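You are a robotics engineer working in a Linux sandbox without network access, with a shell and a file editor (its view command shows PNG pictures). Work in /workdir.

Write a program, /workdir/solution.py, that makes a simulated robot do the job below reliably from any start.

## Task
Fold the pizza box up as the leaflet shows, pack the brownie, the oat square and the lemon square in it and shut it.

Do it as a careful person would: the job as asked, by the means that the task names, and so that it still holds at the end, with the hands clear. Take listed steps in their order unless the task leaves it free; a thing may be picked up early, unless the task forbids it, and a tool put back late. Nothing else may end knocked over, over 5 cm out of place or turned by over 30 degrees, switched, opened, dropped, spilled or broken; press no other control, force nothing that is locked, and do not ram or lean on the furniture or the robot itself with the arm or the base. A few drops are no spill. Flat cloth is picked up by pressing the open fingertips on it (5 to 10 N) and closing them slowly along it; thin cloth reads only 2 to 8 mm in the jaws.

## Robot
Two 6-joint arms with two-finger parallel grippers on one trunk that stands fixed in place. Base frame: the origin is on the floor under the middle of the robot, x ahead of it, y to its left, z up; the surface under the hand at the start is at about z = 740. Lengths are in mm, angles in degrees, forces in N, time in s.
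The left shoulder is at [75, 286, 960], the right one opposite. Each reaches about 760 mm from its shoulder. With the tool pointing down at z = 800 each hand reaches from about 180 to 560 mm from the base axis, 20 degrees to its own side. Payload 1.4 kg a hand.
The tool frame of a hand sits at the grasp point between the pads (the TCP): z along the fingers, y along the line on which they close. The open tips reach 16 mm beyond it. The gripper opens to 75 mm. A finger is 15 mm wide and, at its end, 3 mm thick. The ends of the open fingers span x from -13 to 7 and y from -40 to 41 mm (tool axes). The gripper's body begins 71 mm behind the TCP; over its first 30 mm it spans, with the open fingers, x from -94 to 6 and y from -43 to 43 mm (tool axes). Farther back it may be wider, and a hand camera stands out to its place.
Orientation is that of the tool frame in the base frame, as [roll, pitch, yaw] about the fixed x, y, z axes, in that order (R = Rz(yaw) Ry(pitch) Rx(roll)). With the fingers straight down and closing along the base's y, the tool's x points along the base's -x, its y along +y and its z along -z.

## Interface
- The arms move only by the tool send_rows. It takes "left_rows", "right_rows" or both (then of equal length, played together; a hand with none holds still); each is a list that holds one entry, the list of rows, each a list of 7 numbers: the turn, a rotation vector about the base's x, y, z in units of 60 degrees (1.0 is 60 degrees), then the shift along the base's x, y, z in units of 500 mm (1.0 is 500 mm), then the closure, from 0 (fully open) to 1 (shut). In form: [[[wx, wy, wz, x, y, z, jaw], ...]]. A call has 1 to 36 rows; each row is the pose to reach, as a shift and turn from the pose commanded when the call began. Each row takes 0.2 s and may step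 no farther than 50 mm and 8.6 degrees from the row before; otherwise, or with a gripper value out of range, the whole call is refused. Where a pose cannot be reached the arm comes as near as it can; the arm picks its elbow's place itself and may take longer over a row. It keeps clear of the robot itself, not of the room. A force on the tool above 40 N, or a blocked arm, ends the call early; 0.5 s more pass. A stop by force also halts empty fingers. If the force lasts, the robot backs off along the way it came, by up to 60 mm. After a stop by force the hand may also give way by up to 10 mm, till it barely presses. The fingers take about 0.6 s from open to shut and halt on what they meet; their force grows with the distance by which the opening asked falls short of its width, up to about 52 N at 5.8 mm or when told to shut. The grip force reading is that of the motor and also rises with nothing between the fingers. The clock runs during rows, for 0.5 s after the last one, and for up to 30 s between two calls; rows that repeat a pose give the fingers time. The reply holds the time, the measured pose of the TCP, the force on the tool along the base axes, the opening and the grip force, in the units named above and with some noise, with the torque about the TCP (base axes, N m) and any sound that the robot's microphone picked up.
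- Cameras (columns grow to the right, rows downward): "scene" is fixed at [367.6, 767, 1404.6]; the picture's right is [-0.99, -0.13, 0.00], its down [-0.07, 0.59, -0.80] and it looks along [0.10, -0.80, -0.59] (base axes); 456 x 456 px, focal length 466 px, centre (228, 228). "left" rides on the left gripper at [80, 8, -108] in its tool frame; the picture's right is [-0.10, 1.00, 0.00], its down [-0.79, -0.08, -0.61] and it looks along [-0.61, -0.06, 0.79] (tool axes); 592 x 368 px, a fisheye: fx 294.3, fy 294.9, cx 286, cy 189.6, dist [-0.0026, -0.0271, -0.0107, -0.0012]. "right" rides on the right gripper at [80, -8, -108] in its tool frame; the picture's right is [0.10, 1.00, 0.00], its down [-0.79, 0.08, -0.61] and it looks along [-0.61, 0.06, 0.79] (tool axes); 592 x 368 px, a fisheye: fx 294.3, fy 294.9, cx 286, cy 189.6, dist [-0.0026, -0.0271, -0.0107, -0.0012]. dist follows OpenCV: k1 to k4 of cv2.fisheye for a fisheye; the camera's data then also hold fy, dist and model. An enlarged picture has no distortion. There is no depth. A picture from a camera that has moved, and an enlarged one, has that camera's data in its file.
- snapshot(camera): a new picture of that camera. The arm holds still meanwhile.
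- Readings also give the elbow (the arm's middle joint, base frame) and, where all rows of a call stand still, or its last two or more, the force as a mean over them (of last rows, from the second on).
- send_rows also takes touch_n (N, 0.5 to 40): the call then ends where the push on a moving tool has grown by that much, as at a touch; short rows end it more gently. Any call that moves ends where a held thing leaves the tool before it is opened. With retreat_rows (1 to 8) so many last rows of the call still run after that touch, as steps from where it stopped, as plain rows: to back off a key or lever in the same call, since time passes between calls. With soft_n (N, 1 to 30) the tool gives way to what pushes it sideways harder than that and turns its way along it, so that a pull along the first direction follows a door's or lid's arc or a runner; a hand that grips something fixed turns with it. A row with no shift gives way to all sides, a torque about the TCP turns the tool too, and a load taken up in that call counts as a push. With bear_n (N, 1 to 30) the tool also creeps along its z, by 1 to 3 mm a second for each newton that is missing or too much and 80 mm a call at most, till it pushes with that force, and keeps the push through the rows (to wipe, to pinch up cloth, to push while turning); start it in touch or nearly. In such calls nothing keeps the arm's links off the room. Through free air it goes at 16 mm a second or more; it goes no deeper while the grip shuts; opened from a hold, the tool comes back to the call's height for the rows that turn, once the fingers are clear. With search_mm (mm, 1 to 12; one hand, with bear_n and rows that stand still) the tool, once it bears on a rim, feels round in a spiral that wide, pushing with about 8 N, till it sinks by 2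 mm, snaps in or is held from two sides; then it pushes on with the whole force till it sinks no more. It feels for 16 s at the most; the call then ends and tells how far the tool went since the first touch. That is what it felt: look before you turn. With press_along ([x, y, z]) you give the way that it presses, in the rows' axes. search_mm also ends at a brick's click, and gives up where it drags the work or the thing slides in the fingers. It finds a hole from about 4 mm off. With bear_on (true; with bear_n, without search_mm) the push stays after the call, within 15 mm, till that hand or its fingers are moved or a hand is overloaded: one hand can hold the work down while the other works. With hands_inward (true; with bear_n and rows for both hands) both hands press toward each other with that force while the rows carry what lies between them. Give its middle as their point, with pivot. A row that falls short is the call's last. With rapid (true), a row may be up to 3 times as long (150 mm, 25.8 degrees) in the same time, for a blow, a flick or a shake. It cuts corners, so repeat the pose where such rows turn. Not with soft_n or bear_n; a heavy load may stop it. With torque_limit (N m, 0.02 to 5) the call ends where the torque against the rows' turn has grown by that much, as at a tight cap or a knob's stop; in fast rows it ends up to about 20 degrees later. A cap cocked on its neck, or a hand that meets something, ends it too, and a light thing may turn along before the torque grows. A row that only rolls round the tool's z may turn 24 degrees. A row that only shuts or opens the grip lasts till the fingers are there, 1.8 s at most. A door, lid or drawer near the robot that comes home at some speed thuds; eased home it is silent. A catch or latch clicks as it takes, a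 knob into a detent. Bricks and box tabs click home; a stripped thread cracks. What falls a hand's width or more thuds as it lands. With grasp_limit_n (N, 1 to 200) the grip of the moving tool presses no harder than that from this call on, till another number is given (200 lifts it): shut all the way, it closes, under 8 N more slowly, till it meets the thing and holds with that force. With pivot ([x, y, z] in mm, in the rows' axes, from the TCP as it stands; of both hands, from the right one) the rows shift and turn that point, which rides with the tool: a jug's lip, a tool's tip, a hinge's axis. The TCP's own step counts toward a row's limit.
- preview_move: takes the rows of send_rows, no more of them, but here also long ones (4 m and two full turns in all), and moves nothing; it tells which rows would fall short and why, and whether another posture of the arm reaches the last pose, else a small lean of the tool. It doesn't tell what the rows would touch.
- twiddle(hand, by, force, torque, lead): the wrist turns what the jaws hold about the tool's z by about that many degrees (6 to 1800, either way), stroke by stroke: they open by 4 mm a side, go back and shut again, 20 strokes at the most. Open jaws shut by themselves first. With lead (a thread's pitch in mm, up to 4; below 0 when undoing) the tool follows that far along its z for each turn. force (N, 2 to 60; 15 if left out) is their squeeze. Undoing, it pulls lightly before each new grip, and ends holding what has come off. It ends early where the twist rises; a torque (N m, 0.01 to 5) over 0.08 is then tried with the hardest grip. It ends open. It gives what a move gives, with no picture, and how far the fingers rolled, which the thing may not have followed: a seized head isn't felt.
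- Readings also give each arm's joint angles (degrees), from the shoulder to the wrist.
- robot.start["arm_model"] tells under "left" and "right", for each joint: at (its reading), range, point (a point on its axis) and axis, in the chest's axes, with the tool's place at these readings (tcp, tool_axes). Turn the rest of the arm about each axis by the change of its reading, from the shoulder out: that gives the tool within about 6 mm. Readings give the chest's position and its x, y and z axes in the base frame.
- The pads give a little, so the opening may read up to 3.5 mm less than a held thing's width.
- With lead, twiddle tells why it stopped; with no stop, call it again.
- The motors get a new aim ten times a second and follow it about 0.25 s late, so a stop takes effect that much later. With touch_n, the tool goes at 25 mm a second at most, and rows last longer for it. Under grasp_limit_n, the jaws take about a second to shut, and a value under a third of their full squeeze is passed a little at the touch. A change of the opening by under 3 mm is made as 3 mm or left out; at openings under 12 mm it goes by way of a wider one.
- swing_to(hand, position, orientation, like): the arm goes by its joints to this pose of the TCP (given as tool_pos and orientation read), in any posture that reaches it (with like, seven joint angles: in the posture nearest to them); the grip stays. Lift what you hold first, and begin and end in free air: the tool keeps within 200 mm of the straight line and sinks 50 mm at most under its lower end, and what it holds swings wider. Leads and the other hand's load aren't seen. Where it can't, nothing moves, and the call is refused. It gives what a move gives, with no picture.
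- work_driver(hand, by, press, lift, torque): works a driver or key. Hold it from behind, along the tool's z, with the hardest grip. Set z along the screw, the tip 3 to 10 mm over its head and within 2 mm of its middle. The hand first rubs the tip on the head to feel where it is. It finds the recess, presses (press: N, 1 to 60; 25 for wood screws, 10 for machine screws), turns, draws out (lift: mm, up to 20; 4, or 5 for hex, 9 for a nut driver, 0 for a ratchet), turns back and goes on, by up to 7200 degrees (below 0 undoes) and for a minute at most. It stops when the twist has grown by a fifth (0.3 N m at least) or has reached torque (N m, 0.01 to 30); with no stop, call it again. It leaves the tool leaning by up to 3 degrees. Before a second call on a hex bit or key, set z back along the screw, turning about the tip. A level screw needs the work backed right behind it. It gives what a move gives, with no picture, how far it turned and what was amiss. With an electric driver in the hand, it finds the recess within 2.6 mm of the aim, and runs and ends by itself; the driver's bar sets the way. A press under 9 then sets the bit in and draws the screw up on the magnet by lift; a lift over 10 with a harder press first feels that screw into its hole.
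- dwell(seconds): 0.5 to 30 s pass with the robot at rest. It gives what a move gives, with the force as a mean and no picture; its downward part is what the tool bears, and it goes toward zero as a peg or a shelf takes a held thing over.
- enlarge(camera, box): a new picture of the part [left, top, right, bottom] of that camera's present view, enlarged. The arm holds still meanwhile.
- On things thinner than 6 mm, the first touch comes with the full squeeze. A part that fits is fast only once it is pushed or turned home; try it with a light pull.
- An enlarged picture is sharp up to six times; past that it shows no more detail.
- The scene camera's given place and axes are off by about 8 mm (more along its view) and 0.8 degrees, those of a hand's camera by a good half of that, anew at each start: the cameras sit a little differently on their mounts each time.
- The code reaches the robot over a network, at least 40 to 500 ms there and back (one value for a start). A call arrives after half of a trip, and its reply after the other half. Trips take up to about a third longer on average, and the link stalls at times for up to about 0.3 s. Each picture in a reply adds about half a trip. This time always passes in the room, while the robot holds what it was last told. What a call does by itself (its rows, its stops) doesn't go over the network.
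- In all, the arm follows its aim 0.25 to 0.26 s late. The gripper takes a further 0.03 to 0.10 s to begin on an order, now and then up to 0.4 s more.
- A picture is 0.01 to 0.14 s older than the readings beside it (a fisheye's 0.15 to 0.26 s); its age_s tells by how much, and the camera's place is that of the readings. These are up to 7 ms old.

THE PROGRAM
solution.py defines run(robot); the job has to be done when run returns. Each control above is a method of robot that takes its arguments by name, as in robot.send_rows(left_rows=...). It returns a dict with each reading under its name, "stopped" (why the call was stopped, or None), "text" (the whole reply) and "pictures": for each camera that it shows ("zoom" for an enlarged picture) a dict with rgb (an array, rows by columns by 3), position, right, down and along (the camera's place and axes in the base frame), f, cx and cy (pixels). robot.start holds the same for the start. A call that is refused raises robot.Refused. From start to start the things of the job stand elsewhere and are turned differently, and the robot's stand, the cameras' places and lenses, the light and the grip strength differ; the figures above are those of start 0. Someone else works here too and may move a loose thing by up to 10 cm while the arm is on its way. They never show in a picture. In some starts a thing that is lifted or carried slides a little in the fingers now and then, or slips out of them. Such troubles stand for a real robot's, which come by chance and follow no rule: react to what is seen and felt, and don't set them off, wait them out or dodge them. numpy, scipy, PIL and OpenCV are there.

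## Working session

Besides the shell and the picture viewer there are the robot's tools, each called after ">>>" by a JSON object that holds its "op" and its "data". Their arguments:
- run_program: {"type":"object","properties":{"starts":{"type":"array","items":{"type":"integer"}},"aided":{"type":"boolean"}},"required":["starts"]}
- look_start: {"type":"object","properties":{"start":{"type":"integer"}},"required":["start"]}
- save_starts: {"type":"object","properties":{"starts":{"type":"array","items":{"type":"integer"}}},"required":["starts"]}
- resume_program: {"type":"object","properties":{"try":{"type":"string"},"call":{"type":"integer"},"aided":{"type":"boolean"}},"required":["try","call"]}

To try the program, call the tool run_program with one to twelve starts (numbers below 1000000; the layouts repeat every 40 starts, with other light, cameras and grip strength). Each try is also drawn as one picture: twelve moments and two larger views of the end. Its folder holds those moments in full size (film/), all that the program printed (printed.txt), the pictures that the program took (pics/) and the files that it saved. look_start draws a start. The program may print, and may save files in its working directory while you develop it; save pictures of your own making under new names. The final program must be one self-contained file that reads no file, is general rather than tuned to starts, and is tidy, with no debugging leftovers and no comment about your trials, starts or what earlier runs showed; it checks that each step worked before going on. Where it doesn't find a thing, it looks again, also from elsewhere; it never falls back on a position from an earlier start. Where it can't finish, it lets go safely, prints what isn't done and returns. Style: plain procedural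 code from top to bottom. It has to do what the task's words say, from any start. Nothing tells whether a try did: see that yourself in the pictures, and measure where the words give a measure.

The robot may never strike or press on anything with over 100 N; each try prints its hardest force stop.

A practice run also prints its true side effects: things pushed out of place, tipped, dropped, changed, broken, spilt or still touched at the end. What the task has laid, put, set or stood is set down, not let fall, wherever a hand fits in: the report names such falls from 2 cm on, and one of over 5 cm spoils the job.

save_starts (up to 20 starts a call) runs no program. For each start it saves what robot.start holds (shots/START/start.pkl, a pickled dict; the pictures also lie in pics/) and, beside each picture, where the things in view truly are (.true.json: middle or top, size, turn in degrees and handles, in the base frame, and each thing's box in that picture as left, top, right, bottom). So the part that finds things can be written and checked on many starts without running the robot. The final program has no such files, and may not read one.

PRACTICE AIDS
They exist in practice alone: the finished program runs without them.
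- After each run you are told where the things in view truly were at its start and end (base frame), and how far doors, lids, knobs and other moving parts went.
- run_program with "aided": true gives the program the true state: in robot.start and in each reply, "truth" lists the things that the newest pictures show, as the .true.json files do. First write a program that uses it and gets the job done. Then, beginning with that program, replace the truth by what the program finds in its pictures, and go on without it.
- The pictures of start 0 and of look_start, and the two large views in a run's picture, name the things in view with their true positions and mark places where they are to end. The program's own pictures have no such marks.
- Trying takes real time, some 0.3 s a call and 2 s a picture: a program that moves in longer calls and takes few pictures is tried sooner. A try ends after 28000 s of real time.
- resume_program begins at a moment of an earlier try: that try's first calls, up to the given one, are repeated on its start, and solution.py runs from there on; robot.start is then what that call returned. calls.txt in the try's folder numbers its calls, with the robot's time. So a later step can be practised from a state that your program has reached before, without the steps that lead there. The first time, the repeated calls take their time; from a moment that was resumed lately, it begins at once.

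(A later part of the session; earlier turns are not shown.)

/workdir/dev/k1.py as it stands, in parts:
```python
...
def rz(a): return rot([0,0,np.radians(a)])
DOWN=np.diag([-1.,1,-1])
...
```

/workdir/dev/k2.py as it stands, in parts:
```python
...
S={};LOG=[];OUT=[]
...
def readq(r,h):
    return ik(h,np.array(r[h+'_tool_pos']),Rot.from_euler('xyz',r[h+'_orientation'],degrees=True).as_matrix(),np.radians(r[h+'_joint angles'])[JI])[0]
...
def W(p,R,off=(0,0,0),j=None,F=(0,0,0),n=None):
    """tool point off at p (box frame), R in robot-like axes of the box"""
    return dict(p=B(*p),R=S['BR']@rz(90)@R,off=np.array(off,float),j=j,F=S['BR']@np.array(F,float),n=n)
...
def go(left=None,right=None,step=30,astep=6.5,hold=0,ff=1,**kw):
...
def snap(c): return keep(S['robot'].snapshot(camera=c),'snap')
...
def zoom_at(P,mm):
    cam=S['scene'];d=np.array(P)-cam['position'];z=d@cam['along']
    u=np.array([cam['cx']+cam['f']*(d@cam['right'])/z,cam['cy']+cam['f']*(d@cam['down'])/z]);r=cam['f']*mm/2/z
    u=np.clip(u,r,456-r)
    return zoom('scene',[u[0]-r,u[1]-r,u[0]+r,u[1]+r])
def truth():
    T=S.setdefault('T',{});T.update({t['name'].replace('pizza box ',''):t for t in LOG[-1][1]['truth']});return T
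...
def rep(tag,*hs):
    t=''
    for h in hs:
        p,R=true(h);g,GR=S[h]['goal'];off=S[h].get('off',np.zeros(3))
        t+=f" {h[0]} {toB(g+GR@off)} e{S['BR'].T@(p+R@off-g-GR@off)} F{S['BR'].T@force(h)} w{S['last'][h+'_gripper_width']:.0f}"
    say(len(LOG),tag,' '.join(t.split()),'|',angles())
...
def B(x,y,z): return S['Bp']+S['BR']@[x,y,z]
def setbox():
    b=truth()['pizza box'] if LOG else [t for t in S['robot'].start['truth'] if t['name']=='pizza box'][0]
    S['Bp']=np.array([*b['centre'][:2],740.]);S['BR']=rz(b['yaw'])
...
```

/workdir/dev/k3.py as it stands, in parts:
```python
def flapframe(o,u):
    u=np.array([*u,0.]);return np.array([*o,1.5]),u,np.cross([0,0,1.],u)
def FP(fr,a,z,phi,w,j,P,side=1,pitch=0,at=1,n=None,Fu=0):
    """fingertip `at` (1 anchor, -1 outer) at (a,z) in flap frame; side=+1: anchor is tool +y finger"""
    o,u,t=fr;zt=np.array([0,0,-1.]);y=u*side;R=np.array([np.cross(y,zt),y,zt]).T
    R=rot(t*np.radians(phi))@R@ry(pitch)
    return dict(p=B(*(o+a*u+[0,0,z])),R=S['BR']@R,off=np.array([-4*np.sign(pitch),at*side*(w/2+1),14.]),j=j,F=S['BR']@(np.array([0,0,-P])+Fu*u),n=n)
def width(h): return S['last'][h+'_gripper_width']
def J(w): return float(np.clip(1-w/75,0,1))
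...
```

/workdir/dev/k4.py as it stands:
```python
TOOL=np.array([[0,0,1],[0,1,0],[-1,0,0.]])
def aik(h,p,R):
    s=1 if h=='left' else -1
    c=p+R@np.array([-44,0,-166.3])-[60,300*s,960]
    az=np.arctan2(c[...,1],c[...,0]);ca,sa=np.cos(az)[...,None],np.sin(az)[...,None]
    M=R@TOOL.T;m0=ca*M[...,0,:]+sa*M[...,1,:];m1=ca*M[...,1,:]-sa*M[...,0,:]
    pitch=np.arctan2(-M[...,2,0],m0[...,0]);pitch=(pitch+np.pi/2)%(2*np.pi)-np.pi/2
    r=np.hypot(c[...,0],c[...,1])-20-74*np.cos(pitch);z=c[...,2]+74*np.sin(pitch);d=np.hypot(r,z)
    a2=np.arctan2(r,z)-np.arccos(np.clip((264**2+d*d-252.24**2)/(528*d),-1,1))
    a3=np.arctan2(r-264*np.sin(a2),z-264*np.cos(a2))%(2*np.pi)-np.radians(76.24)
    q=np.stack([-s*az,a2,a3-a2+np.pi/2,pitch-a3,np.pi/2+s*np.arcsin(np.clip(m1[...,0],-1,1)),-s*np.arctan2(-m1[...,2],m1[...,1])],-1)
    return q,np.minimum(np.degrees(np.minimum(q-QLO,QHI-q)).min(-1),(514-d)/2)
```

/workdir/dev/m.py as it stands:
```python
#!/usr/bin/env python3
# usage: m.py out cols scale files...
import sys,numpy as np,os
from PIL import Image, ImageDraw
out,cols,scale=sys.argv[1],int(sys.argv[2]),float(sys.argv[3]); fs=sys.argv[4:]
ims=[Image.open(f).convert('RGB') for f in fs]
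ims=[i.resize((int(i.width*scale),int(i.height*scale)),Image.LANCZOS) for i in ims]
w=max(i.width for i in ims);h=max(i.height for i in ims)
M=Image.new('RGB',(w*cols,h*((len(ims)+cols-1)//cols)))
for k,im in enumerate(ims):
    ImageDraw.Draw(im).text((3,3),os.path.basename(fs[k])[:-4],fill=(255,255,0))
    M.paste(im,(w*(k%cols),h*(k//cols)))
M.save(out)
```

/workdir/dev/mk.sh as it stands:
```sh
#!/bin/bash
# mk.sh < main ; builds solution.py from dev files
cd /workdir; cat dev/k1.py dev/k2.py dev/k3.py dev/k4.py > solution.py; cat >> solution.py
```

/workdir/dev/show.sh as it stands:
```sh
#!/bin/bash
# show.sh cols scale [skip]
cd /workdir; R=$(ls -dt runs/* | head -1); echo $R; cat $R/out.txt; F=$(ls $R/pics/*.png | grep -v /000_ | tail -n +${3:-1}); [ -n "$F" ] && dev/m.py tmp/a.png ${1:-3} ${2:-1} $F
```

View /workdir/tmp/a.png

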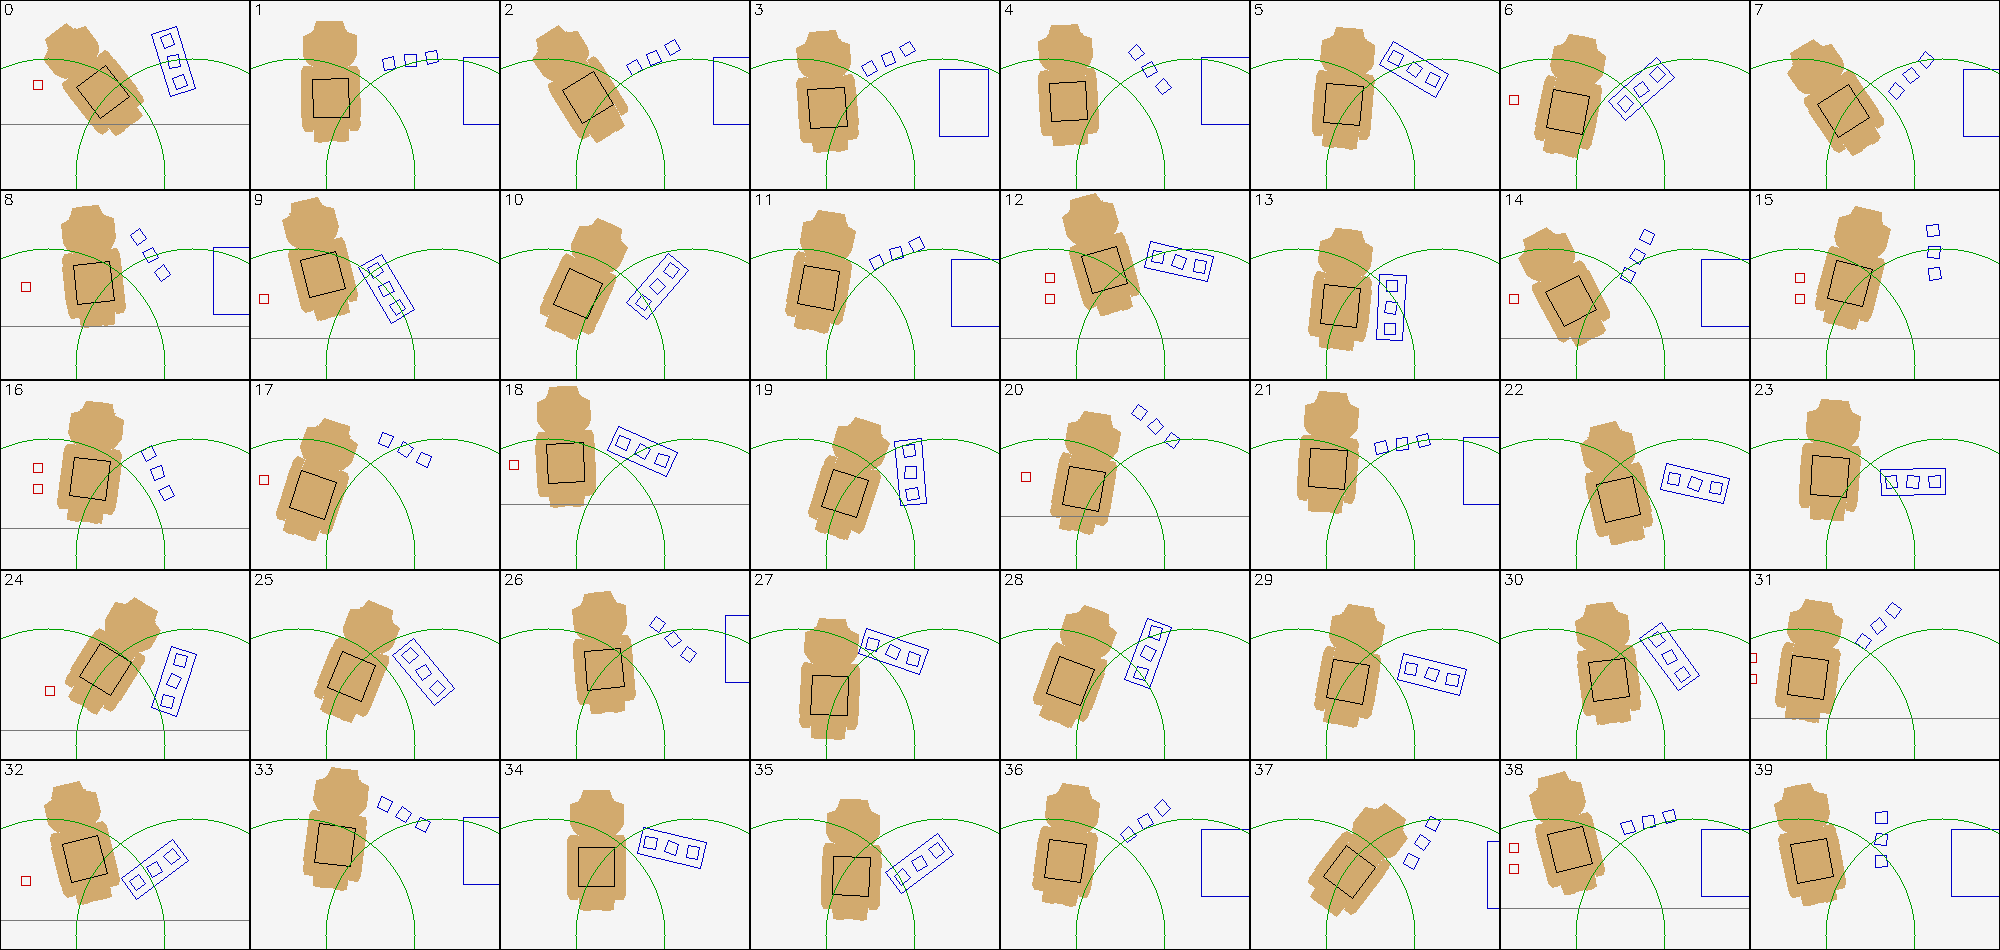

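```bash
cd /workdir
cat > dev/k5.py <<'E'
def drag(h,at,to,yaw,P=13):
    c=B(*at);R=S['BR']@rz(90)@DOWN;R2=rz(yaw+90)@DOWN;c2=np.array([*to,740.])+rz(yaw)@at
    def w(c,R,P,z=0): return dict(p=c+[0,0,z],R=R,off=np.array([0,0,14.]),j=0,F=np.array([0,0,-P]),n=None)
    go(**{h:[w(c,R,0,70),w(c,R,0,10),w(c,R,0),w(c,R,P)]})
    go(**{h:w(c2,R2,P)},step=10,astep=2)
    go(**{h:[w(c2,R2,0),w(c2,R2,0,60)]});snap('scene');setbox();rep('drag',h)
def fold4(h,fr,L,side,pitch=0,name=None,tilt=48):
    K=dict(side=side,pitch=pitch);a=9;P=19;p0=-5.5;w0=L+18
    go(**{h:[FP(fr,a,60,p0,w0,J(w0),0,**K),FP(fr,a,12,p0,w0,J(w0),0,**K),FP(fr,a,1.5,p0,w0,None,0,n=2,**K),FP(fr,a,1.5,p0,w0,None,P,**K)]})
    for k in range(7):
        th=truth()[name]['now'];wg=L*np.cos(np.radians(th))
        go(**{h:FP(fr,a,1.5,p0,wg+3,1,P,**K)},hold=5,grasp_limit_n=9 if th<36 else 16);rep('squeeze',h)
        w=width(h)
        top=30 if th<4 else tilt
        go(**{h:FP(fr,a,1.5,top,w,1,P,**K)},astep=5);rep('tilt',h)
        if truth()[name]['now']>100: break
        go(**{h:[FP(fr,a,1.5,top,w0-6,J(w0-6),P,n=2,**K),FP(fr,a,1.5,p0,w0-6,None,P,**K)]})
    go(**{h:[FP(fr,a,1.5,top,w0-6,J(w0-6),P,n=3,**K),FP(fr,a,1.5,10,w0-6,None,P,**K),FP(fr,a,1.5,10,w0-6,None,0,**K),FP(fr,20,10,10,75,0,0,n=3,**K)]});rep('back',h)
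def flat4(h,fr,L,side,pitch=0,a=44,r=33,end=160):
    K=dict(side=side,pitch=pitch)
    go(**{h:[FP(fr,a,10,12,75,0,0,**K),FP(fr,a,1.5,12,75,0,0,n=2,**K),FP(fr,a,1.5,20,75,0,20,**K)]});rep('press',h)
    for ths in((70,80,90,100,110,120),(128,136,144),(152,end)):
        way=[]
        for th in ths:
            c,s=np.cos(np.radians(th)),np.sin(np.radians(th));tip=np.array([-r*c-1.5*s,r*s-1.5*c])
            d=tip-[a,1.5];w=min(75,np.hypot(*d)-1);phi=min(36,np.degrees(np.arctan2(d[1],-d[0])))
            if th>130: w=32;phi=min(36-(th-128),np.degrees(np.arcsin(max(0,d[1]-2)/w)))
            way.append(FP(fr,a,1.5,phi,w,J(w),21,Fu=max(0,min(5,(th-80)/5)),**K) if th<130 else FP(fr,*tip,phi,w,J(w),23,Fu=5*(175-th)/40,at=-1,**K))
        go(**{h:way},grasp_limit_n=30);rep(f'fold {th} {phi:.0f} {w:.0f}',h)
    go(**{h:[FP(fr,a,1.5,10,32,J(32),15,**K),FP(fr,a,1.5,25,70,J(70),15,n=4,**K),FP(fr,a,1.5,25,70,None,0,**K),FP(fr,a,60,20,70,None,0,**K)]});rep('off',h)
E
sed -i 's#dev/k4.py >#dev/k4.py dev/k5.py >#' dev/mk.sh
dev/mk.sh <<'E'
def main():
    drag('left',[0,30,3],[385,150],-90)
    for sx,name in((-1,'left side'),(1,'right side')):
        fr=flapframe((76.5*sx,0),(-sx,0))
        fold4('left',fr,45.4,sx,name=name);setbox()
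        flat4('left',fr,45.4,sx);setbox()
    go(left=W([0,-150,150],DOWN,j=0));snap('left');zoom_at(B(0,0,0),400);rep('end')
E
```

```text
(no output)
```

>>> {"op": "run_program", "data": {"starts": [34], "aided": true}}

```text
start 34: the program ran to its end; ended at 54 s after 22 calls; force stops 1, the hardest at 40 N; side effects: bake box left side is still touched; picture: runs/020_start34/film.png
truly, at the start (base frame, mm): pizza box middle [347.0, 99.0, 741.0], turned -90.0 degrees; brownie middle [446.0, -125.0, 761.0], turned 171.0 degrees; pizza box inside top [348.0, 99.0, 743.0], turned -90.0 degrees; oat square middle [426.0, -213.0, 761.0], turned 161.0 degrees; lemon square middle [407.0, -301.0, 761.0], turned 170.0 degrees; pizza box right front ear middle [239.0, -1.0, 741.0], turned to -0.0 degrees (shut 90.0, open 0.0); pizza box front wall middle [241.0, 99.0, 741.0], turned to -0.0 degrees (shut 90.0, open 0.0); pizza box wall top middle [215.0, 99.0, 741.0], turned to -0.0 degrees (shut 90.0, open 0.0); pizza box right side middle [347.0, -2.0, 741.0], turned to 0.0 degrees (shut 90.0, open 0.0); pizza box inner wall middle [188.0, 99.0, 741.0], turned to -0.0 degrees (shut 90.0, open 0.0); pizza box left front ear middle [239.0, 199.0, 741.0], turned to -0.0 degrees (shut 90.0, open 0.0); pizza box left side middle [347.0, 199.0, 741.0], turned to 0.0 degrees (shut 90.0, open 0.0); pizza box right back ear middle [451.0, -1.0, 741.0], turned to 0.0 degrees (shut 90.0, open 0.0); pizza box back wall middle [452.0, 99.0, 741.0], turned to -0.0 degrees (shut 90.0, open 0.0); serving board middle [426.0, -213.0, 746.0], turned 167.0 degrees; pizza box left back ear middle [451.0, 199.0, 741.0], turned to 0.0 degrees (shut 90.0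, open 0.0)
truly, at the end (base frame, mm): pizza box middle [369.0, 107.0, 741.0], turned -89.0 degrees; brownie middle [446.0, -125.0, 761.0], turned 171.0 degrees; pizza box inside top [371.0, 107.0, 743.0], turned -89.0 degrees; oat square middle [426.0, -213.0, 761.0], turned 161.0 degrees; lemon square middle [407.0, -301.0, 761.0], turned 170.0 degrees; pizza box left side middle [368.0, 193.0, 763.0], turned to 65.1 degrees (shut 90.0, open 0.0); pizza box left front ear middle [261.0, 192.0, 763.0], turned to -0.0 degrees (shut 90.0, open 0.0); pizza box left back ear middle [473.0, 195.0, 763.0], turned to 0.1 degrees (shut 90.0, open 0.0); pizza box front wall middle [264.0, 105.0, 742.0], turned to 0.3 degrees (shut 90.0, open 0.0); pizza box back wall middle [475.0, 108.0, 741.0], turned to 0.0 degrees (shut 90.0, open 0.0); pizza box wall top middle [237.0, 105.0, 742.0], turned to -0.1 degrees (shut 90.0, open 0.0); carbon cartridge middle [389.0, 345.0, 790.0], turned -90.0 degrees; pizza box inner wall middle [211.0, 104.0, 742.0], turned to -0.0 degrees (shut 90.0, open 0.0); pizza box right side middle [371.0, 7.0, 742.0], turned to 0.3 degrees (shut 90.0, open 0.0); mineral cartridge middle [474.0, 345.0, 790.0], turned -90.0 degrees; pizza box right back ear middle [476.0, 8.0, 742.0], turned to 0.5 degrees (shut 90.0, open 0.0)
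truly, parts that move: pizza box right front ear turns from 90 (shut) to 0 (open) degrees: -0 at the start, -0 to 0.3 on the way, 0.3 at the end; pizza box front wall turns from 90 (shut) to 0 (open) degrees: -0 at the start, -0 to 0.4 on the way, 0.3 at the end; pizza box wall top turns from 90 (shut) to 0 (open) degrees: -0 at the start, -0.1 to -0 on the way, -0.1 at the end; pizza box right side turns from 90 (shut) to 0 (open) degrees: 0 at the start, 0 to 0.3 on the way, 0.3 at the end; pizza box inner wall turns from 90 (shut) to 0 (open) degrees: -0 at the start, -0 to -0 on the way, -0 at the end; pizza box left front ear turns from 90 (shut) to 0 (open) degrees: -0 at the start, -0 to -0 on the way, -0 at the end; pizza box left side turns from 90 (shut) to 0 (open) degrees: 0 at the start, 0 to 111 on the way, 65.1 at the end; pizza box right back ear turns from 90 (shut) to 0 (open) degrees: 0 at the start, 0 to 0.5 on the way, 0.5 at the end
```

```bash
cd /workdir; dev/show.sh 3 1
```

```text
runs/020_start34
4 drag l [-16.7 48.4 63. ] e[ 4.7 -1.5 0.7] F[-1.2 0.7 4.3] w75 | [366.0, 135.0, 741.0] -92.0 t0 
6 squeeze l [-67.5 -0. 3. ] e[-11.1 -1.8 -3.2] F[ 2.7 -0.3 -18.9] w52 | [366.0, 137.0, 741.0] -92.0 t0 
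7 tilt l [-67.5 -0. 3. ] e[ 5.9 -0.5 -8.6] F[ 0.1 0.1 -15.1] w23 | [366.0, 138.0, 741.0] -92.0 t0 
9 squeeze l [-67.5 -0. 3. ] e[-13.8 -1.1 -2.4] F[ 2.7 -0.2 -17.7] w49 | [367.0, 141.0, 741.0] -92.0 t0 
10 tilt l [-67.5 -0. 3. ] e[-8.8 -0.6 -2.9] F[ 2.6 0. -14.1] w45 | [367.0, 140.0, 741.0] -92.0 t0 ls=36
12 squeeze l [-67.5 -0. 3. ] e[-14.9 -1.1 -2.4] F[ 2.9 -0.3 -17.7] w44 | [367.0, 140.0, 741.0] -92.0 t0 ls=13
13 tilt l [-67.5 -0. 3. ] e[-8.6 -0.5 -2.8] F[ 3.9 0.3 -14.7] w42 | [367.0, 140.0, 741.0] -92.0 t0 ls=66
15 squeeze l [-67.5 -0. 3. ] e[-14.7 -0.7 -2.5] F[ 2.8 -0.2 -17.3] w40 | [367.0, 140.0, 741.0] -91.0 t0 ls=28
16 tilt l [-67.5 -0. 3. ] e[-7.5 -0.1 -2.9] F[ 4. 0.4 -14.3] w37 | [367.0, 140.0, 741.0] -91.0 t0 ls=82
18 squeeze l [-67.5 -0. 3. ] e[-8.8 -0.3 -2. ] F[ 1.6 -0. -15.3] w24 | [367.0, 141.0, 741.0] -91.0 t0 ls=56
19 tilt l [-67.5 -0. 3. ] e[ 4.2 1.5 -5.6] F[ 4.1 3.4 -9.6] w17 | [370.0, 130.0, 741.0] -90.0 t0 ls=111
20 back l [-56.5 0. 11.5] e[ 0.5 0.3 -0.2] F[0.3 0.3 2.9] w75 | [368.0, 127.0, 741.0] -91.0 t0 ls=59
21 press l [-32.5 -0. 3. ] e[ 0.5 -1.1 -2.1] F[ -0. -0.1 -19.8] w74 | [368.0, 127.0, 741.0] -91.0 t0 ls=64
!! stopped in row 5 (left hand): the force on the tool passed its limit at 40 N (the readings are from after the stop); the commanded pose is now the measured one
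!!! ['stops so far: 1, the hardest at 40 N', 'stopped in row 5 (left hand): the force on the tool passed its limit at 40 N (the readings are from after the stop); the commanded pose is now the measured one']
play
    if 'out of reach' in r['text'] or r['stopped']: raise RuntimeError('fell short')
                                                    ^^^^^^^^^^^^^^^^^^^^^^^^^^^^^^^^
RuntimeError: fell short
```

```bash
cd /workdir; python3 -c "
import pickle,numpy as np
for run in ('020_start34','017_start34'):
  L=pickle.load(open(f'runs/{run}/log.pkl','rb'))
  for i,(t,r,s) in enumerate(L):
    if t=='move' and (run[:3]=='020' or i>18): print(i+1,r['time'],r['left_force'],r['left_ft_torque'],r['left_gripper_width'],r['left_gripper_force'],r['left_joint angles'],np.degrees(s['left']['q']).round(0))
"; cat runs/020_start34/calls.txt | tail -4; ls -l --time-style=full-iso runs/020_start34 runs/020_start34/film | cut -c30-
```

```text
1 3.2 [-2.3, 1.7, 14.9] [-0.11, -0.07, -0.03] 74.7 0.1 [29.0, 45.7, 0.0, 93.7, 41.2, 89.0, 29.7] [29. 50. 95. 38. 90. 29.]
2 5.3 [-4.8, -5.0, 13.5] [0.51, -0.03, 0.11] 74.4 0.1 [22.2, 48.6, 0.0, 88.9, 45.9, 85.2, 23.4] [20. 52. 90. 41. 90. 21.]
3 7.1 [-0.2, -0.3, -1.2] [-0.07, -0.04, 0.12] 75.1 0.0 [20.8, 41.4, 0.0, 85.1, 53.5, 87.9, 21.5] [20. 41. 84. 54. 89. 21.]
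5 10.7 [-1.3, -4.0, 23.3] [0.66, -0.19, 0.01] 62.5 0.1 [8.4, 36.7, 0.0, 111.5, 31.8, 85.6, 7.1] [  8.  42. 114.  27.  89.   6.]
6 12.5 [-1.2, 1.8, 20.4] [-0.15, -0.07, -0.01] 51.8 5.8 [9.1, 37.1, 0.0, 111.1, 32.3, 86.9, 7.5] [  9.  42. 113.  28.  88.   8.]
7 14.7 [-3.1, 1.4, 16.7] [-0.18, 0.0, -0.03] 22.6 0.0 [25.6, 46.6, 0.0, 97.1, 49.2, 115.0, 28.1] [ 26.  51.  98.  42. 112.  30.]
8 16.9 [1.8, -1.4, 17.3] [0.09, 0.04, -0.06] 57.7 0.1 [8.1, 36.7, 0.0, 111.6, 31.8, 87.1, 6.5] [  8.  40. 114.  27.  89.   6.]
9 18.8 [1.8, 2.2, 16.8] [-0.41, 0.11, 0.0] 49.2 10.3 [8.6, 36.6, 0.0, 111.7, 31.6, 86.8, 7.0] [  9.  40. 113.  28.  88.   8.]
10 21.5 [-1.4, 3.0, 18.2] [-0.4, -0.05, 0.05] 45.1 6.4 [24.9, 46.3, 0.0, 97.3, 50.3, 117.5, 27.0] [ 26.  51.  98.  42. 112.  30.]
11 23.7 [3.0, 0.5, 17.7] [-0.46, 0.16, 0.02] 57.0 0.0 [7.9, 36.6, 0.0, 111.6, 31.7, 87.5, 6.1] [  8.  40. 114.  27.  89.   6.]
12 26.1 [-0.6, 3.3, 15.5] [-0.35, -0.01, -0.02] 44.4 9.8 [8.6, 36.6, 0.0, 111.7, 31.7, 87.0, 7.1] [ 10.  40. 113.  28.  88.   8.]
13 28.9 [-3.1, 6.8, 17.7] [-0.2, -0.07, 0.08] 42.5 5.7 [31.3, 59.1, 0.0, 82.5, 68.7, 130.1, 41.8] [ 32.  64.  82.  55. 122.  46.]
14 31.7 [1.7, 1.7, 16.5] [-0.38, 0.12, 0.03] 57.4 0.1 [7.9, 36.5, 0.0, 111.8, 31.6, 87.6, 6.3] [  8.  40. 114.  27.  89.   6.]
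15 33.5 [-0.6, 3.7, 17.5] [-0.39, -0.01, 0.02] 40.3 8.9 [9.0, 36.6, 0.0, 111.5, 31.7, 87.0, 7.5] [ 10.  40. 113.  28.  88.   8.]
16 36.4 [-1.2, 5.0, 18.2] [-0.14, -0.12, 0.12] 37.4 8.2 [31.4, 59.4, 0.0, 82.1, 68.6, 129.7, 42.1] [ 32.  64.  82.  55. 122.  46.]
17 39.2 [0.7, 2.0, 13.9] [-0.36, 0.12, 0.07] 57.0 0.0 [8.0, 36.5, 0.0, 111.7, 31.6, 87.7, 6.3] [  8.  40. 114.  27.  89.   6.]
18 41.8 [-1.6, 1.9, 13.8] [-0.27, -0.01, 0.03] 23.7 3.9 [9.7, 36.7, 0.0, 111.4, 31.6, 86.0, 8.6] [ 10.  40. 112.  28.  88.   9.]
19 45.2 [-4.3, 9.2, 22.7] [-1.81, -0.45, 0.09] 16.6 18.1 [31.1, 59.7, 0.0, 80.2, 67.5, 124.2, 41.4] [ 33.  65.  80.  55. 121.  46.]
20 49.4 [-0.1, 0.5, -1.9] [-0.06, -0.02, -0.02] 75.1 0.0 [16.4, 36.7, 0.0, 106.6, 39.6, 98.7, 15.3] [ 17.  36. 106.  40.  98.  16.]
21 52.1 [-2.9, 2.0, 20.0] [-0.7, -0.04, -0.09] 74.4 0.1 [25.4, 43.8, 0.0, 97.3, 48.3, 106.8, 26.5] [ 26.  49.  99.  41. 107.  29.]
22 53.6 [3.8, -0.6, 1.2] [0.1, 0.05, 0.06] 50.0 0.5 [30.6, 50.5, 0.0, 88.1, 59.7, 116.5, 33.8] [ 35.  61.  82.  48. 109.  43.]
20 47.9 [-0.7, 1.4, 18.9] [-0.32, 0.03, 0.0] 20.7 0.5 [17.2, 35.1, 0.0, 114.7, 29.6, 85.0, 18.0] [ 18.  39. 116.  26.  88.  18.]
21 49.3 [-1.0, 2.3, 19.7] [-0.43, 0.14, 0.0] 2.2 50.8 [22.9, 37.6, 0.0, 109.6, 35.3, 93.0, 23.9] [ 23.  42. 111.  31.  95.  25.]
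22 51.8 [-3.2, 9.5, 27.4] [-3.27, -0.44, 0.06] 3.7 51.5 [38.8, 69.6, 0.0, 64.9, 82.6, 121.7, 54.1] [ 40.  76.  66.  67. 122.  60.]
24 56.4 [-0.9, 0.3, -2.8] [-0.05, -0.04, 0.07] 75.1 0.0 [21.5, 35.1, 0.0, 109.8, 38.6, 95.4, 22.6] [ 21.  34. 109.  39.  96.  22.]
25 59.0 [-2.9, 1.8, 20.1] [-0.72, -0.07, -0.07] 74.4 0.1 [32.5, 45.8, 0.0, 93.6, 52.8, 104.5, 35.8] [ 33.  51.  95.  46. 106.  38.]
26 61.3 [-2.8, 8.7, 23.1] [-0.03, 0.0, -0.02] 38.9 0.0 [42.0, 69.7, 0.0, 58.9, 86.3, 119.0, 54.3] [ 44.  75.  59.  62. 111.  59.]
27 62.5 [-6.9, 4.4, 3.0] [-0.74, -0.94, 0.05] 25.2 1.8 [42.6, 72.8, 0.0, 54.2, 89.3, 119.7, 54.4] [ 45.  81.  49.  60. 110.  64.]
19 45.2 s send_rows
20 49.4 s send_rows
21 52.1 s send_rows
22 53.6 s send_rows


426 1970-01-01 00:00:00.000000000 +0000 calls.txt
096 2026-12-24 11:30:46.063038706 +0000 film
031 1970-01-01 00:00:00.000000000 +0000 film.png
204 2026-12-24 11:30:19.627105508 +0000 log.pkl
930 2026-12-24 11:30:19.628407914 +0000 out.txt
096 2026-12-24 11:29:03.289899531 +0000 pics
  0 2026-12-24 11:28:50.234096403 +0000 printed.txt
371 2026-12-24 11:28:49.748218405 +0000 solution.py
704 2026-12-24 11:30:19.628679634 +0000 state.pkl



23 1970-01-01 00:00:00.000000000 +0000 00_0s.png
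58 1970-01-01 00:00:00.000000000 +0000 01_5s.png
59 1970-01-01 00:00:00.000000000 +0000 02_7s.png
07 1970-01-01 00:00:00.000000000 +0000 03_12s.png
09 1970-01-01 00:00:00.000000000 +0000 04_19s.png
27 1970-01-01 00:00:00.000000000 +0000 05_26s.png
27 1970-01-01 00:00:00.000000000 +0000 06_26s.png
87 1970-01-01 00:00:00.000000000 +0000 07_32s.png
51 1970-01-01 00:00:00.000000000 +0000 08_39s.png
17 1970-01-01 00:00:00.000000000 +0000 09_45s.png
75 1970-01-01 00:00:00.000000000 +0000 10_52s.png
35 1970-01-01 00:00:00.000000000 +0000 11_54s.png
```

```bash
cd /workdir; python3 - <<'E'
s=open('dev/k5.py').read()
i=s.index('def flat4')
s=s[:i]+'''def flat4(h,fr,L,side,pitch=0,a=46,r=35,end=160,P=17):
    K=dict(side=side,pitch=pitch)
    go(**{h:[FP(fr,a,10,12,75,0,0,**K),FP(fr,a,1.5,12,75,0,0,n=2,**K),FP(fr,a,1.5,12,75,0,P,**K),FP(fr,a,1.5,20,75,0,P,n=3,**K)]});rep('press',h)
    for ths in(range(70,101,5),range(104,121,4),range(124,137,4),range(140,149,4),range(152,end+1,4)):
        way=[]
        for th in ths:
            c,s=np.cos(np.radians(th)),np.sin(np.radians(th));tip=np.array([-r*c-1.5*s,r*s-1.5*c])
            d=tip-[a,1.5];w=min(75,np.hypot(*d)-1);phi=min(34,np.degrees(np.arctan2(d[1],-d[0])))
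            if th>130: w=36;phi=min(34-(th-128)*.6,np.degrees(np.arcsin(max(0,d[1]-2)/w)))
            way.append(FP(fr,a,1.5,phi,w,J(w),P,Fu=max(0,min(4,(th-80)/5)),**K) if th<130 else FP(fr,*tip,phi,w,J(w),min(22,P+(th-130)/4),Fu=5*(175-th)/40,at=-1,**K))
        go(**{h:way},grasp_limit_n=30);rep(f'fold {th} {phi:.0f} {w:.0f} {S["last"][h+"_force"]}',h)
    go(**{h:[FP(fr,a,1.5,10,36,J(36),12,**K),FP(fr,a,1.5,25,70,J(70),12,n=5,**K),FP(fr,a,1.5,25,70,None,0,**K),FP(fr,a,60,20,70,None,0,**K)]});rep('off',h)
def fold5(h,fr,L,side,pitch=0,name=None,tilt=48):
    K=dict(side=side,pitch=pitch);a=13;P=17;p0=-4.5;w0=L+16
    go(**{h:[FP(fr,a,60,p0,w0,J(w0),0,**K),FP(fr,a,12,p0,w0,J(w0),0,**K),FP(fr,a,1.5,p0,w0,None,0,n=2,**K),FP(fr,a,1.5,p0,w0,None,P,Fu=2,**K)]});rep('press',h)
    for k in range(7):
        th=truth()[name]['now'];wg=L*np.cos(np.radians(th))
        go(**{h:FP(fr,a,1.5,p0,wg+a-3,1,P,Fu=2,**K)},hold=6,grasp_limit_n=9 if th<36 else 16);rep(f'squeeze {S["last"][h+"_gripper_force"]}',h)
        w=width(h);a=4
        top=30 if th<4 else tilt
        go(**{h:FP(fr,a,1.5,top,w,1,P,**K)},astep=5);rep('tilt',h)
        if truth()[name]['now']>100: break
        go(**{h:[FP(fr,a,1.5,top,w0-4,J(w0-4),P,n=2,**K),FP(fr,a,1.5,p0,w0-4,None,P,**K)]})
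    go(**{h:[FP(fr,a,1.5,top,w0-6,J(w0-6),P,n=3,**K),FP(fr,a,1.5,10,w0-6,None,P,**K),FP(fr,a,1.5,10,w0-6,None,0,**K),FP(fr,20,10,10,75,0,0,n=3,**K)]});rep('back',h)
'''
open('dev/k5.py','w').write(s)
E
dev/mk.sh <<'E'
RESUME=('020_start34',20)
def main():
    flat4('left',flapframe((-76.5,0),(1,0)),45.4,-1);setbox()
    fr=flapframe((76.5,0),(-1,0))
    fold5('left',fr,45.4,1,name='right side');setbox()
    flat4('left',fr,45.4,1);setbox()
    go(left=W([0,-100,150],DOWN,j=0));snap('left');zoom_at(B(0,0,0),400);rep('end')
E
```

```text
(no output)
```

>>> {"op": "resume_program", "data": {"try": "020_start34", "call": 20, "aided": true}}

```text
start 34: the program ran to its end; ended at 54 s after 2 calls; force stops 1, the hardest at 40 N; side effects: bake box left side is still touched; picture: runs/021_start34/film.png
truly, at the start (base frame, mm): pizza box middle [347.0, 99.0, 741.0], turned -90.0 degrees; brownie middle [446.0, -125.0, 761.0], turned 171.0 degrees; pizza box inside top [348.0, 99.0, 743.0], turned -90.0 degrees; oat square middle [426.0, -213.0, 761.0], turned 161.0 degrees; lemon square middle [407.0, -301.0, 761.0], turned 170.0 degrees; pizza box right front ear middle [239.0, -1.0, 741.0], turned to -0.0 degrees (shut 90.0, open 0.0); pizza box front wall middle [241.0, 99.0, 741.0], turned to -0.0 degrees (shut 90.0, open 0.0); pizza box wall top middle [215.0, 99.0, 741.0], turned to -0.0 degrees (shut 90.0, open 0.0); pizza box right side middle [347.0, -2.0, 741.0], turned to 0.0 degrees (shut 90.0, open 0.0); pizza box inner wall middle [188.0, 99.0, 741.0], turned to -0.0 degrees (shut 90.0, open 0.0); pizza box left front ear middle [239.0, 199.0, 741.0], turned to -0.0 degrees (shut 90.0, open 0.0); pizza box left side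 middle [347.0, 199.0, 741.0], turned to 0.0 degrees (shut 90.0, open 0.0); pizza box right back ear middle [451.0, -1.0, 741.0], turned to 0.0 degrees (shut 90.0, open 0.0); pizza box back wall middle [452.0, 99.0, 741.0], turned to -0.0 degrees (shut 90.0, open 0.0); serving board middle [426.0, -213.0, 746.0], turned 167.0 degrees; pizza box left back ear middle [451.0, 199.0, 741.0], turned to 0.0 degrees (shut 90.0, open 0.0)
truly, at the end (base frame, mm): pizza box middle [369.0, 114.0, 742.0], turned -89.0 degrees; brownie middle [446.0, -125.0, 761.0], turned 171.0 degrees; pizza box inside top [370.0, 114.0, 743.0], turned -89.0 degrees; oat square middle [426.0, -213.0, 761.0], turned 161.0 degrees; lemon square middle [407.0, -301.0, 761.0], turned 170.0 degrees; pizza box left side middle [367.0, 200.0, 763.0], turned to 64.6 degrees (shut 90.0, open 0.0); pizza box left front ear middle [260.0, 199.0, 763.0], turned to -0.0 degrees (shut 90.0, open 0.0); pizza box left back ear middle [472.0, 201.0, 763.0], turned to 0.1 degrees (shut 90.0, open 0.0); pizza box front wall middle [263.0, 112.0, 742.0], turned to 0.2 degrees (shut 90.0, open 0.0); pizza box back wall middle [474.0, 115.0, 741.0], turned to 0.0 degrees (shut 90.0, open 0.0); pizza box wall top middle [236.0, 112.0, 742.0], turned to -0.1 degrees (shut 90.0, open 0.0); carbon cartridge middle [389.0, 345.0, 790.0], turned -90.0 degrees; pizza box right side middle [370.0, 13.0, 742.0], turned to 0.3 degrees (shut 90.0, open 0.0); pizza box inner wall middle [210.0, 111.0, 742.0], turned to -0.0 degrees (shut 90.0, open 0.0); mineral cartridge middle [474.0, 345.0, 790.0], turned -90.0 degrees; pizza box right front ear middle [263.0, 12.0, 742.0], turned to 0.3 degrees (shut 90.0, open 0.0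)
truly, parts that move: pizza box right front ear turns from 90 (shut) to 0 (open) degrees: -0 at the start, -0 to 0.3 on the way, 0.3 at the end; pizza box front wall turns from 90 (shut) to 0 (open) degrees: -0 at the start, -0 to 0.3 on the way, 0.2 at the end; pizza box wall top turns from 90 (shut) to 0 (open) degrees: -0 at the start, -0.1 to -0 on the way, -0.1 at the end; pizza box right side turns from 90 (shut) to 0 (open) degrees: 0 at the start, 0 to 0.3 on the way, 0.3 at the end; pizza box inner wall turns from 90 (shut) to 0 (open) degrees: -0 at the start, -0 to -0 on the way, -0 at the end; pizza box left front ear turns from 90 (shut) to 0 (open) degrees: -0 at the start, -0 to -0 on the way, -0 at the end; pizza box left side turns from 90 (shut) to 0 (open) degrees: 0 at the start, 0 to 111 on the way, 64.6 at the end; pizza box right back ear turns from 90 (shut) to 0 (open) degrees: 0 at the start, 0 to 0.3 on the way, 0.2 at the end
```

```bash
cd /workdir; dev/show.sh 3 1
```

```text
runs/021_start34
21 press l [-30.5 -0. 3. ] e[ 0.1 -1.1 -1.8] F[ 0. 0.1 -14.8] w74 | [368.0, 126.0, 741.0] -91.0 t0 ls=64
!! stopped in row 7 (left hand): the force on the tool passed its limit at 40 N (the readings are from after the stop); the commanded pose is now the measured one
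!!! ['stops so far: 1, the hardest at 40 N', 'stopped in row 7 (left hand): the force on the tool passed its limit at 40 N (the readings are from after the stop); the commanded pose is now the measured one']
play
    if 'out of reach' in r['text'] or r['stopped']: raise RuntimeError('fell short')
                                                    ^^^^^^^^^^^^^^^^^^^^^^^^^^^^^^^^
RuntimeError: fell short
ls: cannot access 'runs/021_start34/pics/*.png': No such file or directory
```

```bash
cd /workdir; dev/mk.sh <<'E'
RESUME=('020_start34',20)
def main():
    h='left';fr=flapframe((-76.5,0),(1,0));K=dict(side=-1);a=46;r=35;P=17
    go(**{h:[FP(fr,a,10,12,75,0,0,**K),FP(fr,a,1.5,12,75,0,0,n=2,**K),FP(fr,a,1.5,12,75,0,P,**K),FP(fr,a,1.5,20,75,0,P,n=3,**K)]});rep('press',h)
    for th in range(70,125,5):
        c,s=np.cos(np.radians(th)),np.sin(np.radians(th));tip=np.array([-r*c-1.5*s,r*s-1.5*c])
        d=tip-[a,1.5];w=min(75,np.hypot(*d)-1);phi=min(34,np.degrees(np.arctan2(d[1],-d[0])))
        go(**{h:FP(fr,a,1.5,phi,w,J(w),P,Fu=max(0,min(4,(th-80)/5)),**K)},grasp_limit_n=30)
        l=S['last'];rep(f'{th} {phi:.0f} {w:.0f} {l[h+"_force"]} {l[h+"_ft_torque"]} {l[h+"_gripper_force"]} dq{np.degrees(S[h]["q"]-readq(l,h))}',h)
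        if th in(90,): zoom_at(B(-60,0,40),250);snap('left')
E
```

```text
(no output)
```

>>> {"op": "resume_program", "data": {"try": "020_start34", "call": 20, "aided": true}}

```text
start 34: the program ran to its end; ended at 63 s after 14 calls; force stops 0; side effects: bake box is still touched; bake box left side is still touched; picture: runs/022_start34/film.png
truly, at the start (base frame, mm): pizza box middle [347.0, 99.0, 741.0], turned -90.0 degrees; brownie middle [446.0, -125.0, 761.0], turned 171.0 degrees; pizza box inside top [348.0, 99.0, 743.0], turned -90.0 degrees; oat square middle [426.0, -213.0, 761.0], turned 161.0 degrees; lemon square middle [407.0, -301.0, 761.0], turned 170.0 degrees; pizza box right front ear middle [239.0, -1.0, 741.0], turned to -0.0 degrees (shut 90.0, open 0.0); pizza box front wall middle [241.0, 99.0, 741.0], turned to -0.0 degrees (shut 90.0, open 0.0); pizza box wall top middle [215.0, 99.0, 741.0], turned to -0.0 degrees (shut 90.0, open 0.0); pizza box right side middle [347.0, -2.0, 741.0], turned to 0.0 degrees (shut 90.0, open 0.0); pizza box inner wall middle [188.0, 99.0, 741.0], turned to -0.0 degrees (shut 90.0, open 0.0); pizza box left front ear middle [239.0, 199.0, 741.0], turned to -0.0 degrees (shut 90.0, open 0.0); pizza box left side middle [347.0, 199.0, 741.0], turned to 0.0 degrees (shut 90.0, open 0.0); pizza box right back ear middle [451.0, -1.0, 741.0], turned to 0.0 degrees (shut 90.0, open 0.0); pizza box back wall middle [452.0, 99.0, 741.0], turned to -0.0 degrees (shut 90.0, open 0.0); serving board middle [426.0, -213.0, 746.0], turned 167.0 degrees; pizza box left back ear middle [451.0, 199.0, 741.0], turned to 0.0 degrees (shut 90.0, open 0.0)
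truly, at the end (base frame, mm): pizza box middle [369.0, 123.0, 741.0], turned -91.0 degrees; brownie middle [446.0, -125.0, 761.0], turned 171.0 degrees; pizza box inside top [370.0, 123.0, 743.0], turned -91.0 degrees; oat square middle [426.0, -213.0, 761.0], turned 161.0 degrees; lemon square middle [407.0, -301.0, 761.0], turned 170.0 degrees; pizza box left side middle [370.0, 192.0, 764.0], turned to 108.5 degrees (shut 90.0, open 0.0); pizza box left back ear middle [475.0, 191.0, 764.0], turned to 0.1 degrees (shut 90.0, open 0.0); pizza box left front ear middle [262.0, 194.0, 764.0], turned to -0.0 degrees (shut 90.0, open 0.0); pizza box front wall middle [263.0, 125.0, 742.0], turned to 0.4 degrees (shut 90.0, open 0.0); pizza box back wall middle [474.0, 122.0, 741.0], turned to 0.1 degrees (shut 90.0, open 0.0); pizza box wall top middle [237.0, 125.0, 742.0], turned to -0.0 degrees (shut 90.0, open 0.0); pizza box right side middle [367.0, 23.0, 742.0], turned to 0.3 degrees (shut 90.0, open 0.0); pizza box inner wall middle [210.0, 126.0, 742.0], turned to -0.0 degrees (shut 90.0, open 0.0); carbon cartridge middle [389.0, 345.0, 790.0], turned -90.0 degrees; pizza box right back ear middle [472.0, 22.0, 742.0], turned to 0.2 degrees (shut 90.0, open 0.0); pizza box right front ear middle [260.0, 25.0, 742.0], turned to 0.3 degrees (shut 90.0, open 0.0)
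truly, parts that move: pizza box right front ear turns from 90 (shut) to 0 (open) degrees: -0 at the start, -0 to 0.3 on the way, 0.3 at the end; pizza box front wall turns from 90 (shut) to 0 (open) degrees: -0 at the start, -0 to 0.4 on the way, 0.4 at the end; pizza box wall top turns from 90 (shut) to 0 (open) degrees: -0 at the start, -0 to -0 on the way, -0 at the end; pizza box right side turns from 90 (shut) to 0 (open) degrees: 0 at the start, 0 to 0.3 on the way, 0.3 at the end; pizza box inner wall turns from 90 (shut) to 0 (open) degrees: -0 at the start, -0 to -0 on the way, -0 at the end; pizza box left front ear turns from 90 (shut) to 0 (open) degrees: -0 at the start, -0 to -0 on the way, -0 at the end; pizza box left side turns from 90 (shut) to 0 (open) degrees: 0 at the start, 0 to 108.5 on the way, 108.5 at the end; pizza box right back ear turns from 90 (shut) to 0 (open) degrees: 0 at the start, 0 to 0.2 on the way, 0.2 at the end
```

```bash
cd /workdir; dev/show.sh 3 1
```

```text
runs/022_start34
21 press l [-30.5 -0. 3. ] e[-0.2 -1.9 -1.8] F[ 0. 0.1 -15.4] w74 | [368.0, 126.0, 741.0] -91.0 t0 ls=64
22 70 27 66 [-2.3, 3.3, 17.3] [-0.47, -0.07, 0.05] 0.0 dq[ 0.5  4.8  0.2 -6.9 -1.9  2.6] l [-30.5 -0. 3. ] e[-1.9 -1.2 -2. ] F[ 0.7 0.3 -13.7] w65 | [368.0, 124.0, 741.0] -91.0 t0 ls=75
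23 75 29 64 [-2.2, 3.5, 17.3] [-0.41, -0.06, -0.03] 0.1 dq[ 0.5  4.6  0.7 -8.2 -2.5  2.7] l [-30.5 -0. 3. ] e[-2.2 -1.3 -1.2] F[ 0.7 0.2 -14.9] w65 | [368.0, 124.0, 741.0] -91.0 t0 ls=76
24 80 31 62 [-3.2, 3.3, 16.4] [-0.38, -0.05, -0.04] 0.1 dq[ 0.4  4.3  0.8 -8.9 -3.2  2.8] l [-30.5 -0. 3. ] e[-2.3 -1.2 -1.7] F[ 0.7 0.1 -15.4] w61 | [368.0, 124.0, 741.0] -91.0 t0 ls=81
25 85 33 59 [-3.3, 4.6, 16.7] [-0.36, -0.04, 0.01] 0.0 dq[  0.8   4.2   0.8 -10.1  -4.    3.3] l [-30.5 -0. 3. ] e[-2.1 -1.2 -2.2] F[ 1.8 0.4 -14.8] w58 | [369.0, 124.0, 741.0] -91.0 t0 ls=87
26 90 34 57 [-0.2, 3.7, 16.7] [-0.01, 0.06, -0.03] 0.2 dq[  1.    4.1   0.6 -11.3  -5.2   3.4] l [-30.5 -0. 3. ] e[-2.3 -1.3 -1.5] F[ 2.8 0.3 -15.2] w57 | [369.0, 124.0, 741.0] -91.0 t0 ls=88
29 95 34 55 [-1.3, 6.0, 17.3] [-0.17, -0.09, 0.01] 0.1 dq[  1.1   4.    0.5 -12.   -6.3   3.4] l [-30.5 -0. 3. ] e[-2.1 -0.9 -2. ] F[ 3.9 0.1 -15.3] w53 | [369.0, 123.0, 741.0] -91.0 t0 ls=93
30 100 34 52 [-3.4, 7.8, 18.1] [-0.23, -0.02, 0.02] 0.1 dq[  1.4   4.    0.3 -12.7  -7.4   3.6] l [-30.5 -0. 3. ] e[-2.4 -1. -1.6] F[ 5. 0.1 -15.2] w53 | [369.0, 123.0, 741.0] -91.0 t0 ls=93
31 105 34 49 [1.5, 4.6, 17.5] [-0.1, 0.05, 0.07] 0.0 dq[  1.5   3.7   0.7 -13.2  -7.4   3.4] l [-30.5 -0. 3. ] e[-2.2 -0.8 -1.8] F[ 4.9 0.1 -15.7] w49 | [369.0, 123.0, 741.0] -91.0 t0 ls=98
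32 110 34 47 [1.7, 5.3, 15.9] [-0.06, 0.07, -0.01] 0.0 dq[  1.4   3.7   0.6 -13.1  -7.6   3.4] l [-30.5 -0. 3. ] e[-2. -0.8 -2.1] F[ 5. -0.1 -15.7] w46 | [369.0, 123.0, 741.0] -91.0 t0 ls=102
33 115 34 44 [-3.0, 7.7, 17.3] [-0.12, -0.13, -0.01] 0.1 dq[  1.6   3.7   0.6 -13.4  -7.8   3.5] l [-30.5 -0. 3. ] e[-3. -0.9 -1.5] F[ 5.3 -0.1 -15.6] w45 | [369.0, 123.0, 741.0] -91.0 t0 ls=103
34 120 34 41 [-1.9, 7.5, 17.0] [-0.05, 0.01, -0.02] 0.0 dq[  1.6   4.    0.3 -13.1  -7.7   3.5] l [-30.5 -0. 3. ] e[-2.4 -0.9 -1.6] F[ 5.5 0. -14.9] w40 | [369.0, 123.0, 741.0] -91.0 t0 ls=108
```

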